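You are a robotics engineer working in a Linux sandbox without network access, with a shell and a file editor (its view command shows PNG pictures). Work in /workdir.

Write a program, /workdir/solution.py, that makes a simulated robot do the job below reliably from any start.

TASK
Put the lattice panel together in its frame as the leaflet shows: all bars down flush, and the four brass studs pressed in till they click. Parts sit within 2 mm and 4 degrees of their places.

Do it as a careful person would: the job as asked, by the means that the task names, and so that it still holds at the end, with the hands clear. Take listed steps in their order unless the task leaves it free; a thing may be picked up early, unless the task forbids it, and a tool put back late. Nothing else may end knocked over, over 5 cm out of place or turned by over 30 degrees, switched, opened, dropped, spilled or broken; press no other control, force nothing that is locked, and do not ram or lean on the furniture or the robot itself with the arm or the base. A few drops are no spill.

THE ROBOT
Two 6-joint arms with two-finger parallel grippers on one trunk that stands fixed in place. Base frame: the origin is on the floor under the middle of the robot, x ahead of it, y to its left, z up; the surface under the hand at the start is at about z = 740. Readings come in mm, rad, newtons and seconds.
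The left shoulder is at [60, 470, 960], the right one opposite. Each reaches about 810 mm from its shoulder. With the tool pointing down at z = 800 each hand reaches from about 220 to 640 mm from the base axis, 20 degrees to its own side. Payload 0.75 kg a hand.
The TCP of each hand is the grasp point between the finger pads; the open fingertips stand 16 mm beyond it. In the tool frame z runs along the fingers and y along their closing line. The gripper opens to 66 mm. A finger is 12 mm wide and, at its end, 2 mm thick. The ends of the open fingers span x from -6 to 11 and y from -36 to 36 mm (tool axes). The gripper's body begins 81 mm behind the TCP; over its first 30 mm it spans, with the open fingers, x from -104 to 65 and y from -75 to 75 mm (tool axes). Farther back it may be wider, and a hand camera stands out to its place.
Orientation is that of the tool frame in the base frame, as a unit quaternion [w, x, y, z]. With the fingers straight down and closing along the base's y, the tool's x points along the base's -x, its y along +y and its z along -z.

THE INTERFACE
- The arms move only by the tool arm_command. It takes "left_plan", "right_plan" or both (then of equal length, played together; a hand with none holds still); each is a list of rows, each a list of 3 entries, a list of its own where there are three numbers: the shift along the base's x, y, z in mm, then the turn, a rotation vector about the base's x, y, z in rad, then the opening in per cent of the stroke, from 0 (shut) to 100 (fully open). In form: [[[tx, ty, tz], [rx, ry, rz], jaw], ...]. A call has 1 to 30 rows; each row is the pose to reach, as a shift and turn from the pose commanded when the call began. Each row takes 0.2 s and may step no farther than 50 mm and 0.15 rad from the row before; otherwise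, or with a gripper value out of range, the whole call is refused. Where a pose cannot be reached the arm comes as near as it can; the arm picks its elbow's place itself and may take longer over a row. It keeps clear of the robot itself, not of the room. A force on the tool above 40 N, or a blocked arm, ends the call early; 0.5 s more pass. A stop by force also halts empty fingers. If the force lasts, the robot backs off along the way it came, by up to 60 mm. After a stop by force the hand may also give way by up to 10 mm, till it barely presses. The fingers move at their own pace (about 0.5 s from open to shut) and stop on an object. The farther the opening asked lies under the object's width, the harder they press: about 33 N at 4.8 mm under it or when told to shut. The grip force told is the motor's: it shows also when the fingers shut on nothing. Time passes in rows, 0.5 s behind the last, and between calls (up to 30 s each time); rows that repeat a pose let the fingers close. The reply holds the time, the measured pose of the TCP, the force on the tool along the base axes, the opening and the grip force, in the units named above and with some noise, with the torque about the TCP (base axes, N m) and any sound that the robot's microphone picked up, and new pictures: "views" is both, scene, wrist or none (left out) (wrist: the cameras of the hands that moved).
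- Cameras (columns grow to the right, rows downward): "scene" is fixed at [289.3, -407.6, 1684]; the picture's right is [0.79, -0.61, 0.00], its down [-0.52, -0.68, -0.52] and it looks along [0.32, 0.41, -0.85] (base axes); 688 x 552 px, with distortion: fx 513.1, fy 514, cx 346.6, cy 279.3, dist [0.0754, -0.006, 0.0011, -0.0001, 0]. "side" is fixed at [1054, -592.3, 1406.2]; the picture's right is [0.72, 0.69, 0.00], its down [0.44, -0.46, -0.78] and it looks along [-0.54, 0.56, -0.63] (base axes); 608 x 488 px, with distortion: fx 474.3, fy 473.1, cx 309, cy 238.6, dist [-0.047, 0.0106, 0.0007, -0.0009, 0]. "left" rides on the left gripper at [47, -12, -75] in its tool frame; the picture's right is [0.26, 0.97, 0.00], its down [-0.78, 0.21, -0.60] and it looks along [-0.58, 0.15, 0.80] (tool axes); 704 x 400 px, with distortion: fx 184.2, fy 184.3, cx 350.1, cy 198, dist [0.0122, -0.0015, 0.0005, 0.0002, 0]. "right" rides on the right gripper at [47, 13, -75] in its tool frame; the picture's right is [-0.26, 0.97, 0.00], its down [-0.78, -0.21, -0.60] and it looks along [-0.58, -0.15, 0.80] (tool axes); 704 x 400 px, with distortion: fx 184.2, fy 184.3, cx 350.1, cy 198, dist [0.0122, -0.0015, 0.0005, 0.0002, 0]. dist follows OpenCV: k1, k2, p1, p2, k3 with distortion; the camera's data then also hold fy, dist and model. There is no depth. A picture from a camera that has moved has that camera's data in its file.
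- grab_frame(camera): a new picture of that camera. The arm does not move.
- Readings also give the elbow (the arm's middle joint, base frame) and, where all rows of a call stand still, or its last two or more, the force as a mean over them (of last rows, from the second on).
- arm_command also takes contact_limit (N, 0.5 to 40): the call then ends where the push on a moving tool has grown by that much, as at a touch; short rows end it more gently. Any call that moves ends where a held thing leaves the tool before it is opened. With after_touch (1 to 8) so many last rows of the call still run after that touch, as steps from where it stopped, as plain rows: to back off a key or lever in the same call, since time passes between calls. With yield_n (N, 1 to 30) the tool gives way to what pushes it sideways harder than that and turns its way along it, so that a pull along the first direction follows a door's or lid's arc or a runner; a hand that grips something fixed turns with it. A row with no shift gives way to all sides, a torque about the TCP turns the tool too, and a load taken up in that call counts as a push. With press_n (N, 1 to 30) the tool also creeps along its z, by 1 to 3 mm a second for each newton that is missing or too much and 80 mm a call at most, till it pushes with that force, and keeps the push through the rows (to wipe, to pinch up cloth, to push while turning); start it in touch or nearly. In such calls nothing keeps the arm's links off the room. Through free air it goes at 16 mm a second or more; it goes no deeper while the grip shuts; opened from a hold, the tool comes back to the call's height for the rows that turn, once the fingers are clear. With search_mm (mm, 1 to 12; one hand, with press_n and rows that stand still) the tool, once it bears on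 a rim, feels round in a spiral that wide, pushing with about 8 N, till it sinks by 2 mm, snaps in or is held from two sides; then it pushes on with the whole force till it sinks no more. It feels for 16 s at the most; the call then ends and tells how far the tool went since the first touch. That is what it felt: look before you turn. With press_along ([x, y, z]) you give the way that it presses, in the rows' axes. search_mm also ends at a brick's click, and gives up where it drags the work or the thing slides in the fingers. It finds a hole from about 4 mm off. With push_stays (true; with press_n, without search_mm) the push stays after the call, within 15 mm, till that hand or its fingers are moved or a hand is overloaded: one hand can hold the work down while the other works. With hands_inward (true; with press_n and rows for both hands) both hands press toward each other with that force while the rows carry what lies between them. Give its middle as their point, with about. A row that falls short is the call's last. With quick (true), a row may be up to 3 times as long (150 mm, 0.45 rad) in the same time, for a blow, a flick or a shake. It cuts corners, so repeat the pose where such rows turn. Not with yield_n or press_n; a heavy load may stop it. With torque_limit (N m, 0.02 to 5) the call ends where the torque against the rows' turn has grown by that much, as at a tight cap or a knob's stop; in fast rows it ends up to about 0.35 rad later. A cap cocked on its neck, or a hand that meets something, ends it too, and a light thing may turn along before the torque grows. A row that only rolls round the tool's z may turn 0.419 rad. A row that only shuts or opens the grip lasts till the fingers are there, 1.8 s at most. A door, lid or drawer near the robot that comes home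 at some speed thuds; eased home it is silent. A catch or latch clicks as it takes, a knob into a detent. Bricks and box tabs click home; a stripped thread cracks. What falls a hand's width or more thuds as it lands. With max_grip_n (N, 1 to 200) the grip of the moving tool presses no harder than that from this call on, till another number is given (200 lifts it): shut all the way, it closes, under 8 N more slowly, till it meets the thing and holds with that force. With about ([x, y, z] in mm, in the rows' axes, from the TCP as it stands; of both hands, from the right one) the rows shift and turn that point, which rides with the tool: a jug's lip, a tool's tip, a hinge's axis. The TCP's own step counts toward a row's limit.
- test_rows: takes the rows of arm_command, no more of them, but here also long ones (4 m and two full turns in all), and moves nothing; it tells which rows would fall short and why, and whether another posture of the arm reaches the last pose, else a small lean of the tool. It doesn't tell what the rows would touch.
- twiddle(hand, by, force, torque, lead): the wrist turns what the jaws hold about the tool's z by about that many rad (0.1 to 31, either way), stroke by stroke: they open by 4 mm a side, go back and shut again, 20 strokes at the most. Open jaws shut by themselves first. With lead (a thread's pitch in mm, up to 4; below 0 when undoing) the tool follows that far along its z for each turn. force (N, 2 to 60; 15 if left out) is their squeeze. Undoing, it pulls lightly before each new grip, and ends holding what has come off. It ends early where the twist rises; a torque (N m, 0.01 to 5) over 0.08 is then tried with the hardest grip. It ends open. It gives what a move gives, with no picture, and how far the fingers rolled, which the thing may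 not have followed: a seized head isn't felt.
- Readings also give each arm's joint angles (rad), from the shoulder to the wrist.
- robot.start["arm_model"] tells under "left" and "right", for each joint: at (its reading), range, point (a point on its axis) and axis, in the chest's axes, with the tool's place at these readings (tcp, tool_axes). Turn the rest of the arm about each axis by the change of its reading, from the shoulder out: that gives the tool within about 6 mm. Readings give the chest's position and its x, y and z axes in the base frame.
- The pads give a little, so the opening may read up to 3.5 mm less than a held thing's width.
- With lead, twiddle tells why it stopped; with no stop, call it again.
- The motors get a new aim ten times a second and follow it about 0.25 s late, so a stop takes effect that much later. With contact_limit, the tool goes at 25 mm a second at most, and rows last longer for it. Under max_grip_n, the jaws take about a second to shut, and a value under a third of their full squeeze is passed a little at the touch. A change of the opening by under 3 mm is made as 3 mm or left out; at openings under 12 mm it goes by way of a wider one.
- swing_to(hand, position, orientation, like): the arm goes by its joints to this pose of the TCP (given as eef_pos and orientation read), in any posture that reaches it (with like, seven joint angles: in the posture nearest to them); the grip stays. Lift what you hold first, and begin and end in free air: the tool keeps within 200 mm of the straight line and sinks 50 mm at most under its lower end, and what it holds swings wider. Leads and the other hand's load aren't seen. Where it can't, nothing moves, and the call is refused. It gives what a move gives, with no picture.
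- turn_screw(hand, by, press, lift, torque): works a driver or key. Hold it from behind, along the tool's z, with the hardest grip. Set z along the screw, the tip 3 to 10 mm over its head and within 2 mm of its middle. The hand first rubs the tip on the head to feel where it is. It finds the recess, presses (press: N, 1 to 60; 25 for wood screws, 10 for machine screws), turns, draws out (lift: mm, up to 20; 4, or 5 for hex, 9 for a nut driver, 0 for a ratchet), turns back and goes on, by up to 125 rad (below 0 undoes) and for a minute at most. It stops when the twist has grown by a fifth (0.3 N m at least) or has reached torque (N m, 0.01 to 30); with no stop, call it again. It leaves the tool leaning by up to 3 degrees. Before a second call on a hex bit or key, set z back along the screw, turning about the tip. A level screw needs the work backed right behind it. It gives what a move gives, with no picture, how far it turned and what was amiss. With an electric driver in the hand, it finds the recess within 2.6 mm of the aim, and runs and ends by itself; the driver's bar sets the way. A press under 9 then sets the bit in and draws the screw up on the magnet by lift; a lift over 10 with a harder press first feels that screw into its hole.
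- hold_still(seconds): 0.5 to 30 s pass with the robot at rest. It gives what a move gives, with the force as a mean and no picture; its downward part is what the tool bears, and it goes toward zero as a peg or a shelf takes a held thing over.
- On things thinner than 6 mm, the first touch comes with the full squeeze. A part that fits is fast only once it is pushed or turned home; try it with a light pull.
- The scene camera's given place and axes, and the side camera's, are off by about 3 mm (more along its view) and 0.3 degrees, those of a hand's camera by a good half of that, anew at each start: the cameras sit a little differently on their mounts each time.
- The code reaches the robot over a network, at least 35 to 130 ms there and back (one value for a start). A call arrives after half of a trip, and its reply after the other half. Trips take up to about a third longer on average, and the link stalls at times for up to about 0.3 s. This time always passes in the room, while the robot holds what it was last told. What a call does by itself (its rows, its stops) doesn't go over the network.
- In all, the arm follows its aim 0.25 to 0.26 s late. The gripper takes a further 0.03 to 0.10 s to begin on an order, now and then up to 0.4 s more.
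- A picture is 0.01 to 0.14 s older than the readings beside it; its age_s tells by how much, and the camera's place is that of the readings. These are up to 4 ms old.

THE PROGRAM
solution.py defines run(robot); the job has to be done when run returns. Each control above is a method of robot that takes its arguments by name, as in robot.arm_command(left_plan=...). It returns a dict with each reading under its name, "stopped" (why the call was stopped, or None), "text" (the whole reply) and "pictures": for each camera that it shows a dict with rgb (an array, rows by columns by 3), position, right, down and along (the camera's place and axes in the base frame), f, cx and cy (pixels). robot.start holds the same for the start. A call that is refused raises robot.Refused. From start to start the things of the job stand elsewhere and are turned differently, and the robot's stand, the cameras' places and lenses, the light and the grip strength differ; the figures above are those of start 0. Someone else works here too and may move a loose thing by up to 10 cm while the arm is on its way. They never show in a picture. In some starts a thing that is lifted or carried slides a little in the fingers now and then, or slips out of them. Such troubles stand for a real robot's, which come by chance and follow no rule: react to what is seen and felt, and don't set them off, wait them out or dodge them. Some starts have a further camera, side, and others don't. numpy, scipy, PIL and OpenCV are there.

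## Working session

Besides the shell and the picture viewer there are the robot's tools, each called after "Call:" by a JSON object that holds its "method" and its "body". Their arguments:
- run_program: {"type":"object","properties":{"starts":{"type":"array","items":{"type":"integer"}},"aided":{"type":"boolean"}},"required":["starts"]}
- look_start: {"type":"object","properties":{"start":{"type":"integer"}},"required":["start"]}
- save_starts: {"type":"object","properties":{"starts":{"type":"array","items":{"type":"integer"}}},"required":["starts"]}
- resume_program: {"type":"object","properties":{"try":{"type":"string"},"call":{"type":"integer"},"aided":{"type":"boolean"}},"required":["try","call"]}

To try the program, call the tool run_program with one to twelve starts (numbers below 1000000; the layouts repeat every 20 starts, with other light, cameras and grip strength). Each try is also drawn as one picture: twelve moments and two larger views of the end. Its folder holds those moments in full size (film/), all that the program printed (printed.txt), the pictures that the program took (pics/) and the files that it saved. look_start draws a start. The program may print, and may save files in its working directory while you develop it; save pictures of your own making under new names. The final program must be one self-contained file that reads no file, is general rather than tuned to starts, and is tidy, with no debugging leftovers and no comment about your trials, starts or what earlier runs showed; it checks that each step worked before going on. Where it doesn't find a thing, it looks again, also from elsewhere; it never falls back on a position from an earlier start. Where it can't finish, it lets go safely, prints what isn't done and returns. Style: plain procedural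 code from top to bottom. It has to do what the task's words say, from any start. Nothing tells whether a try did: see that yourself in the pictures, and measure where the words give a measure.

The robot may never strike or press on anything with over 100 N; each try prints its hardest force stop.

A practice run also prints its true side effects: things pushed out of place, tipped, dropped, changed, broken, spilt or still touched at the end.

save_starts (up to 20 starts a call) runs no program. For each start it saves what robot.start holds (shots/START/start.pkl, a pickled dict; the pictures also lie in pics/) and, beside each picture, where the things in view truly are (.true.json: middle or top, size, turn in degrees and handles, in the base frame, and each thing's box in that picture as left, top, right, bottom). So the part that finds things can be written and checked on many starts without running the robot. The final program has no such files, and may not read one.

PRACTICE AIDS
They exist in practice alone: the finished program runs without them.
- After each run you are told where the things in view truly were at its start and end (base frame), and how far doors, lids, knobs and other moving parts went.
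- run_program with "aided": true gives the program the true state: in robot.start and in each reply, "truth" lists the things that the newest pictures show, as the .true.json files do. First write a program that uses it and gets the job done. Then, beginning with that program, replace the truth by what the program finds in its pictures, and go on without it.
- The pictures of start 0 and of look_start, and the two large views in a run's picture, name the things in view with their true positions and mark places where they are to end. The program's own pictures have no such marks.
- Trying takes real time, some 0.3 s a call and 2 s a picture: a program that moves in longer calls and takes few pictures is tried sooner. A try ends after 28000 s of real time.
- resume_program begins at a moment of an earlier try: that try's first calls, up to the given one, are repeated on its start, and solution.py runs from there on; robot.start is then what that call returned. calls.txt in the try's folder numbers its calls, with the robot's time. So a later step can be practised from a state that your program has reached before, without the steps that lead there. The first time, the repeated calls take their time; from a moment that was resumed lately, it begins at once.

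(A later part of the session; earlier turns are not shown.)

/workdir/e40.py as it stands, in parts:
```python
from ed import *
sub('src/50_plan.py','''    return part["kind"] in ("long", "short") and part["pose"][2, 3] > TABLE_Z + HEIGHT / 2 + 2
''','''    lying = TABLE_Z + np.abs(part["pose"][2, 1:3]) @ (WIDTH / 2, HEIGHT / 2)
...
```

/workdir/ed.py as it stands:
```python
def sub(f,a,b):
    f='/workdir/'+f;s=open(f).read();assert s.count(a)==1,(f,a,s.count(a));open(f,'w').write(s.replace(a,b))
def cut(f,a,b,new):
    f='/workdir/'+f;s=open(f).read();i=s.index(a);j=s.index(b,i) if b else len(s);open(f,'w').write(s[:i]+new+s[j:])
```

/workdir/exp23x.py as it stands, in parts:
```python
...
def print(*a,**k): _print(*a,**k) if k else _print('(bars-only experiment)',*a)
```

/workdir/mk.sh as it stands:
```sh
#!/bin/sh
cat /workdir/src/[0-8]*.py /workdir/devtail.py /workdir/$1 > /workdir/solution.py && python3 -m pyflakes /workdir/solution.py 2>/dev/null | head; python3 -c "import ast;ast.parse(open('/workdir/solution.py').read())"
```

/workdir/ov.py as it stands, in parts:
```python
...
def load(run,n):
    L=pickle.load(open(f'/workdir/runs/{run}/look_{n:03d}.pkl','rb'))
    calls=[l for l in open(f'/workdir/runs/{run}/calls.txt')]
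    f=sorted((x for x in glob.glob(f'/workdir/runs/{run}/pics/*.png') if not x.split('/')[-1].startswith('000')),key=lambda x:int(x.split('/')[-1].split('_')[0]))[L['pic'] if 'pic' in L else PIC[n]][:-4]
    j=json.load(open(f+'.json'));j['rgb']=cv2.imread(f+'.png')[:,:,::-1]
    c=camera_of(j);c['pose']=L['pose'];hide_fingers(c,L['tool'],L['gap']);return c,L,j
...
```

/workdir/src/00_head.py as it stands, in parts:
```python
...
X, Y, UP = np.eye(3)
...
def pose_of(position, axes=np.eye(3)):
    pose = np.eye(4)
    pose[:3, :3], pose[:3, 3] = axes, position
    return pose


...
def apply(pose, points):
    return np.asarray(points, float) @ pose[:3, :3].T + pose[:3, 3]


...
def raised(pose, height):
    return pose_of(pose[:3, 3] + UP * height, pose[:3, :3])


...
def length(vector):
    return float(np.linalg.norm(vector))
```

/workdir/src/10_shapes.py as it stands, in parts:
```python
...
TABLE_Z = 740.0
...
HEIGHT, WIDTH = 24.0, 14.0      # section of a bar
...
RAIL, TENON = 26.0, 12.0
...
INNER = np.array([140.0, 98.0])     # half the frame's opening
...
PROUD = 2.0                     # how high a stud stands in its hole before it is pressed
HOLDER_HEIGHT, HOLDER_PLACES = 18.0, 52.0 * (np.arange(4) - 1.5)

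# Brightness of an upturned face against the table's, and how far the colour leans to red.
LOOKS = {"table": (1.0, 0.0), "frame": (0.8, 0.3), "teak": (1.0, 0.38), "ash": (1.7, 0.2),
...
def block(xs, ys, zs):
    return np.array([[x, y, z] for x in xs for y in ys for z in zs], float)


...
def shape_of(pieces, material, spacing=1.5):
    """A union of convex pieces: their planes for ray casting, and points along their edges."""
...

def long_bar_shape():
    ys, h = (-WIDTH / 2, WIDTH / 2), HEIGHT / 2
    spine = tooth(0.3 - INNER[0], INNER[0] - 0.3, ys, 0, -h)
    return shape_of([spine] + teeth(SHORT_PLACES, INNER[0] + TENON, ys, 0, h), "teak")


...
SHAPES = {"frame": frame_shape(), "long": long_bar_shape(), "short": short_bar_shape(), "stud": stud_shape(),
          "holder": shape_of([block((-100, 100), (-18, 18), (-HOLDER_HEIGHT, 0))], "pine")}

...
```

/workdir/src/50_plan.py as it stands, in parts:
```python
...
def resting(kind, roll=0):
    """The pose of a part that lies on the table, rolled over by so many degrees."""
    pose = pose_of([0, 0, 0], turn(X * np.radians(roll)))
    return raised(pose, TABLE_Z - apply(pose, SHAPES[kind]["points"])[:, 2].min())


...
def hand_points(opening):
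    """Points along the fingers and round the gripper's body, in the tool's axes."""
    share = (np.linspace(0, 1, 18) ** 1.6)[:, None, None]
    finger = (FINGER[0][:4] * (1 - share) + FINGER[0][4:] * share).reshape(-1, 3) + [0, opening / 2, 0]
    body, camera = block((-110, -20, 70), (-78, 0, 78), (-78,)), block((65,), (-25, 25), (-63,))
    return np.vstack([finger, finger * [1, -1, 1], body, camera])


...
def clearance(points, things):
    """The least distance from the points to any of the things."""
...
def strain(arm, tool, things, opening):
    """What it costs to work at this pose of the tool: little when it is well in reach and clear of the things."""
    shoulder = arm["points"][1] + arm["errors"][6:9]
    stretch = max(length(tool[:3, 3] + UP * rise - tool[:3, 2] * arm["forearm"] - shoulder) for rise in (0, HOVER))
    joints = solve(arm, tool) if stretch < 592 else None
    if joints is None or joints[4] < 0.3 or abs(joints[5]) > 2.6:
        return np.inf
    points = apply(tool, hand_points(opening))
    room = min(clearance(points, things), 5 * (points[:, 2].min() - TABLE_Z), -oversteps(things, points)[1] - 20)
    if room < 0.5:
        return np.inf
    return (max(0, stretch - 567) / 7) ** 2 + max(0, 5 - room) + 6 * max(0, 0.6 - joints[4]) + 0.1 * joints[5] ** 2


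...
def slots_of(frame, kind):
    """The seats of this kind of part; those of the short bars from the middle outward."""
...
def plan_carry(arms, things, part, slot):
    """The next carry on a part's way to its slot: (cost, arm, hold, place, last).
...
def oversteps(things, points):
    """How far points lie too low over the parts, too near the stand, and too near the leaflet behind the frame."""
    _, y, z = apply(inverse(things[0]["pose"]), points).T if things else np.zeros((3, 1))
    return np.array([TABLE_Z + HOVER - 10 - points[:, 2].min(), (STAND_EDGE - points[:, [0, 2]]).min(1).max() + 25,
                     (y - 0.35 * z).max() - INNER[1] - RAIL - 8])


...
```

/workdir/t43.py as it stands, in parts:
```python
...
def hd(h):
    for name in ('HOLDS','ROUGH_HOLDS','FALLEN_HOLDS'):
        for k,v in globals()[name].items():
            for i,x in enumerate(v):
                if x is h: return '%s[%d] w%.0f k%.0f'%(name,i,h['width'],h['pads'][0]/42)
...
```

View /workdir/v.png

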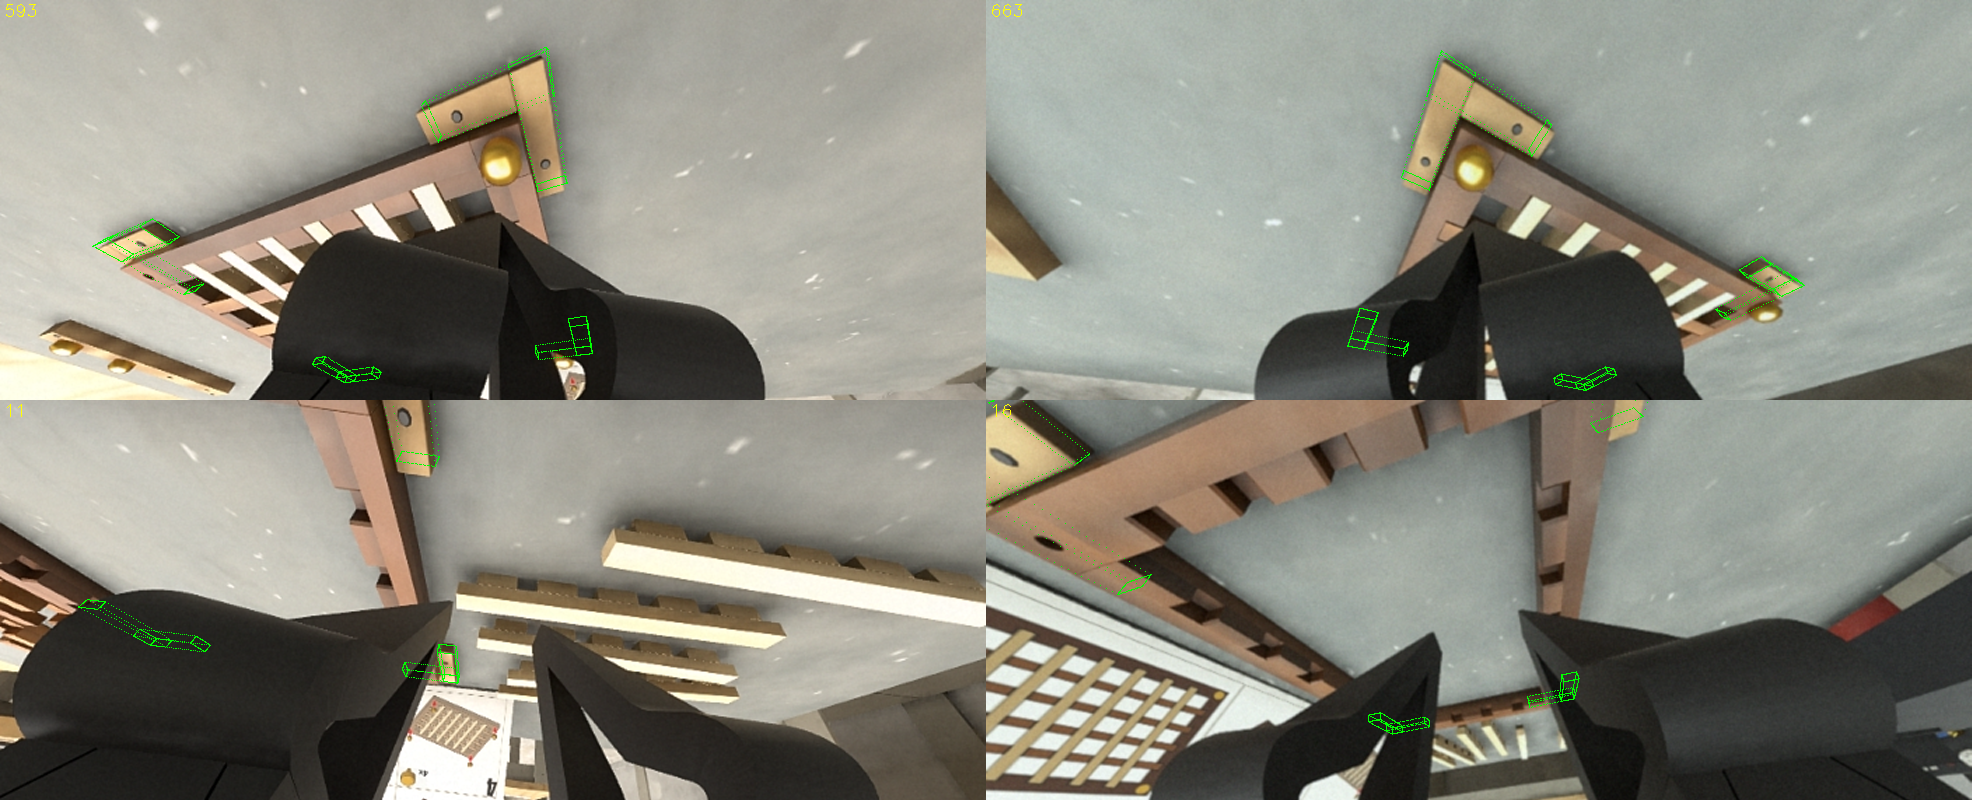

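```bash
cd /workdir; python3 - <<'E'
from ed import *
sub('src/10_shapes.py','''HOLDER_HEIGHT, HOLDER_PLACES = 18.0, 52.0 * (np.arange(4) - 1.5)
''','''HOLDER_HEIGHT, HOLDER_PLACES = 18.0, 52.0 * (np.arange(4) - 1.5)
CLEAT_LENGTH, CLEAT_WIDTH, CLEAT_HEIGHT = 49.0, 18.0, 10.0
''')
sub('src/10_shapes.py','''def long_bar_shape():''','''def cleats_shape():
    """The angles on the table that hold the frame's corners, in the frame's axes."""
    (x, y), zs = INNER + RAIL, (-HEIGHT / 2, CLEAT_HEIGHT - HEIGHT / 2)
    angle = [block((x - CLEAT_LENGTH, x + CLEAT_WIDTH), (y, y + CLEAT_WIDTH), zs),
             block((x, x + CLEAT_WIDTH), (y - CLEAT_LENGTH, y), zs)]
    return shape_of([piece * mirror for piece in angle for mirror in block((1, -1), (1, -1), (1,))], "pine")


def long_bar_shape():''')
sub('src/10_shapes.py','''          "holder": shape_of([block((-100, 100), (-18, 18), (-HOLDER_HEIGHT, 0))], "pine")}''','''          "holder": shape_of([block((-100, 100), (-18, 18), (-HOLDER_HEIGHT, 0))], "pine"), "cleats": cleats_shape()}''')
sub('src/50_plan.py','''    points = apply(tool, hand_points(opening))
    room = min(clearance(points, things), 5 * (points[:, 2].min() - TABLE_Z), -oversteps(things, points)[1] - 20)''','''    points, obstacles = apply(tool, hand_points(opening)), things + [dict(things[0], kind="cleats")]
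    room = min(clearance(points, obstacles), 5 * (points[:, 2].min() - TABLE_Z), -oversteps(things, points)[1] - 20)''')
E
./mk.sh exp22.py; head -12 dev.py; ls runs/051_start176/state_* | head -12 | tr '\n' ' '; cat > t53.py <<'E'
exec(open('/workdir/t43.py').read().split("for run,n,kind,p in")[0])
fs=sorted(glob.glob('/workdir/runs/051_start176/state_*.pkl'))
for f in fs:
    A,th,_=pickle.load(open(f,'rb'))
    if sum(t['state']=='home' for t in th)==2: break
th=[t for t in th if not (t['kind']=='long' and t['state']=='loose')]
slot=[s for s in slots_of(th[0]['pose'],'long') if not any(t['state']=='home' and length(t['pose'][:3,3]-s[:3,3])<5 for t in th)][0]
F=th[0]['pose'];C=SHAPES['cleats'];cl=[dict(th[0],kind='cleats')]
for x,gap in product((-100,-50,0,50,100),(26,30,40)):
    p=raised(F,-F[2,3])@pose_of([x,-124-gap,0])@resting('long');bar=dict(kind='long',state='loose',pose=p);out=[]
    for on in (0,1):
        SHAPES['cleats']=C if on else dict(C,low=C['low']-UP*999,high=C['high']-UP*999)
        cost,arm,hold,place,last=plan_carry(A,th+[bar],bar,slot);SHAPES['cleats']=C
        out.append('cost %.1f %s %s last %s cleat room %.1f'%(cost,arm['hand'],hd(hold),last,clearance(apply(p@hold['take'],hand_points(hold['opening'])),cl)) if arm else 'none')
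    print(x,gap,' | '.join(out),flush=True)
E
python3 t53.py
```

```text
import glob,pickle,json,sys,time
for _f in sorted(glob.glob('/workdir/src/[0-8]*.py')): exec(compile(open(_f).read(),_f,'exec'))
np.set_printoptions(linewidth=200,suppress=True,precision=2)
def truth_things(L):
    out=[]
    for t in L:
        k={'long teak bar':'long','short ash bar':'short','brass stud':'stud','lattice frame':'frame'}.get(t['name'])
        if k:
            c=list(t['centre']); 
            if k=='stud': pass
            out.append(dict(kind=k,pose=flat_pose(*c,np.radians(t['yaw']))))
    return out
runs/051_start176/state_002.pkl runs/051_start176/state_018.pkl runs/051_start176/state_044.pkl runs/051_start176/state_046.pkl runs/051_start176/state_075.pkl runs/051_start176/state_077.pkl runs/051_start176/state_097.pkl runs/051_start176/state_099.pkl runs/051_start176/state_121.pkl runs/051_start176/state_123.pkl runs/051_start176/state_127.pkl runs/051_start176/state_147.pkl -100 26 cost 4.5 left HOLDS[7] w14 k-2 last True cleat room 0.0 | cost 5.8 left HOLDS[109] w28 k-1 last True cleat room 7.8
-100 30 cost 4.6 left HOLDS[7] w14 k-2 last True cleat room 0.0 | cost 5.8 left HOLDS[109] w28 k-1 last True cleat room 10.0
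-100 40 cost 4.6 left HOLDS[7] w14 k-2 last True cleat room 5.8 | cost 4.6 left HOLDS[7] w14 k-2 last True cleat room 5.8
-50 26 cost 5.3 left HOLDS[109] w28 k-1 last True cleat room 10.0 | cost 5.3 left HOLDS[109] w28 k-1 last True cleat room 10.0
-50 30 cost 5.0 left HOLDS[7] w14 k-2 last True cleat room 0.0 | cost 5.3 left HOLDS[109] w28 k-1 last True cleat room 11.8
-50 40 cost 4.7 left HOLDS[7] w14 k-2 last True cleat room 3.6 | cost 5.3 left HOLDS[109] w28 k-1 last True cleat room 16.7
0 26 cost 4.9 left HOLDS[109] w28 k-1 last True cleat room 50.0 | cost 4.9 left HOLDS[109] w28 k-1 last True cleat room 50.0
0 30 cost 4.9 left HOLDS[109] w28 k-1 last True cleat room 50.0 | cost 4.9 left HOLDS[109] w28 k-1 last True cleat room 50.0
0 40 cost 4.0 left HOLDS[8] w14 k-2 last True cleat room 16.9 | cost 4.0 left HOLDS[8] w14 k-2 last True cleat room 16.9
50 26 cost 4.9 left HOLDS[109] w28 k-1 last True cleat room 50.0 | cost 4.9 left HOLDS[109] w28 k-1 last True cleat room 50.0
50 30 cost 4.9 left HOLDS[109] w28 k-1 last True cleat room 50.0 | cost 4.9 left HOLDS[109] w28 k-1 last True cleat room 50.0
50 40 cost 4.1 left HOLDS[8] w14 k-2 last True cleat room 17.0 | cost 4.1 left HOLDS[8] w14 k-2 last True cleat room 17.0
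100 26 cost 4.8 left HOLDS[109] w28 k-1 last True cleat room 40.6 | cost 4.8 left HOLDS[109] w28 k-1 last True cleat room 40.6
100 30 cost 4.8 left HOLDS[109] w28 k-1 last True cleat room 41.3 | cost 4.8 left HOLDS[109] w28 k-1 last True cleat room 41.3
100 40 cost 4.2 left HOLDS[8] w14 k-2 last True cleat room 43.1 | cost 4.2 left HOLDS[8] w14 k-2 last True cleat room 43.1
```

```bash
cd /workdir && ls && ls bak && diff -r src bak/src_049; wc -l src/*
```

```text
an1.py
an10.py
an11.py
an12.py
an13.py
an14.py
an15.py
an16.py
an17.py
an2.py
an22.py
an23.py
an24.py
an25.py
an26.py
an27.py
an28.py
an29.py
an3.py
an30.py
an31.py
an4.py
an5.py
an6.py
an7.py
an8.py
an9.py
bak
crop.py
dev.py
devtail.py
dv.sh
e1.py
e2.py
e3.py
e40.py
e41.py
e42.py
e43.py
ed.py
exp1.py
exp10.py
exp11.py
exp12.py
exp13.py
exp2.py
exp20.py
exp21.py
exp22.py
exp23.py
exp23x.py
exp25.py
exp25x.py
exp26.py
exp26x.py
exp27.py
exp28.py
exp28x.py
exp3.py
exp4.py
exp5.py
exp6.py
exp7.py
exp8.py
exp9.py
kin.py
lib0.py
lib1.py
lint.py
mk.sh
mont.py
o0.txt
o1.txt
ov.py
pics
rs.sh
runs
shots
solution.py
src
stair.npy
start0
summ.py
t1.py
t10.py
t11.py
t12.py
t13.py
t14.py
t15.py
t16.py
t17.py
t18.py
t19.py
t19b.py
t2.py
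t20.py
t21.py
t22.py
t23.py
t24.py
t25.py
t26.py
t27.py
t28.py
t29.py
t2b.sh
t3.py
t30.py
t31.py
t32.py
t33.py
t34.py
t35.py
t36.py
t4.py
t40.py
t41.py
t42.py
t43.py
t44.py
t45.py
t46.py
t47.py
t5.py
t50.py
t51.py
t52.py
t53.py
t6.py
t7.py
t8.py
t9.py
tv.sh
v.png
final_049.py
src_020
src_021
src_022
src_022a
src_024
src_025
src_026
src_026run
src_027run
src_028
src_030
src_031
src_032
src_032a
src_045
src_047
src_048
src_049
diff -r src/10_shapes.py bak/src_049/10_shapes.py
18d17
< CLEAT_LENGTH, CLEAT_WIDTH, CLEAT_HEIGHT = 49.0, 18.0, 10.0
84,91d82
< def cleats_shape():
<     """The angles on the table that hold the frame's corners, in the frame's axes."""
<     (x, y), zs = INNER + RAIL, (-HEIGHT / 2, CLEAT_HEIGHT - HEIGHT / 2)
<     angle = [block((x - CLEAT_LENGTH, x + CLEAT_WIDTH), (y, y + CLEAT_WIDTH), zs),
<              block((x, x + CLEAT_WIDTH), (y - CLEAT_LENGTH, y), zs)]
<     return shape_of([piece * mirror for piece in angle for mirror in block((1, -1), (1, -1), (1,))], "pine")
< 
< 
112c103
<           "holder": shape_of([block((-100, 100), (-18, 18), (-HOLDER_HEIGHT, 0))], "pine"), "cleats": cleats_shape()}
---
>           "holder": shape_of([block((-100, 100), (-18, 18), (-HOLDER_HEIGHT, 0))], "pine")}
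diff -r src/50_plan.py bak/src_049/50_plan.py
170,171c170,171
<     points, obstacles = apply(tool, hand_points(opening)), things + [dict(things[0], kind="cleats")]
<     room = min(clearance(points, obstacles), 5 * (points[:, 2].min() - TABLE_Z), -oversteps(things, points)[1] - 20)
---
>     points = apply(tool, hand_points(opening))
>     room = min(clearance(points, things), 5 * (points[:, 2].min() - TABLE_Z), -oversteps(things, points)[1] - 20)
   69 src/00_head.py
  117 src/10_shapes.py
  226 src/20_vision.py
  223 src/30_arms.py
  118 src/40_look.py
  308 src/50_plan.py
  326 src/55_find.py
  210 src/60_bars.py
  129 src/70_studs.py
  116 src/80_main.py
 1842 total
```

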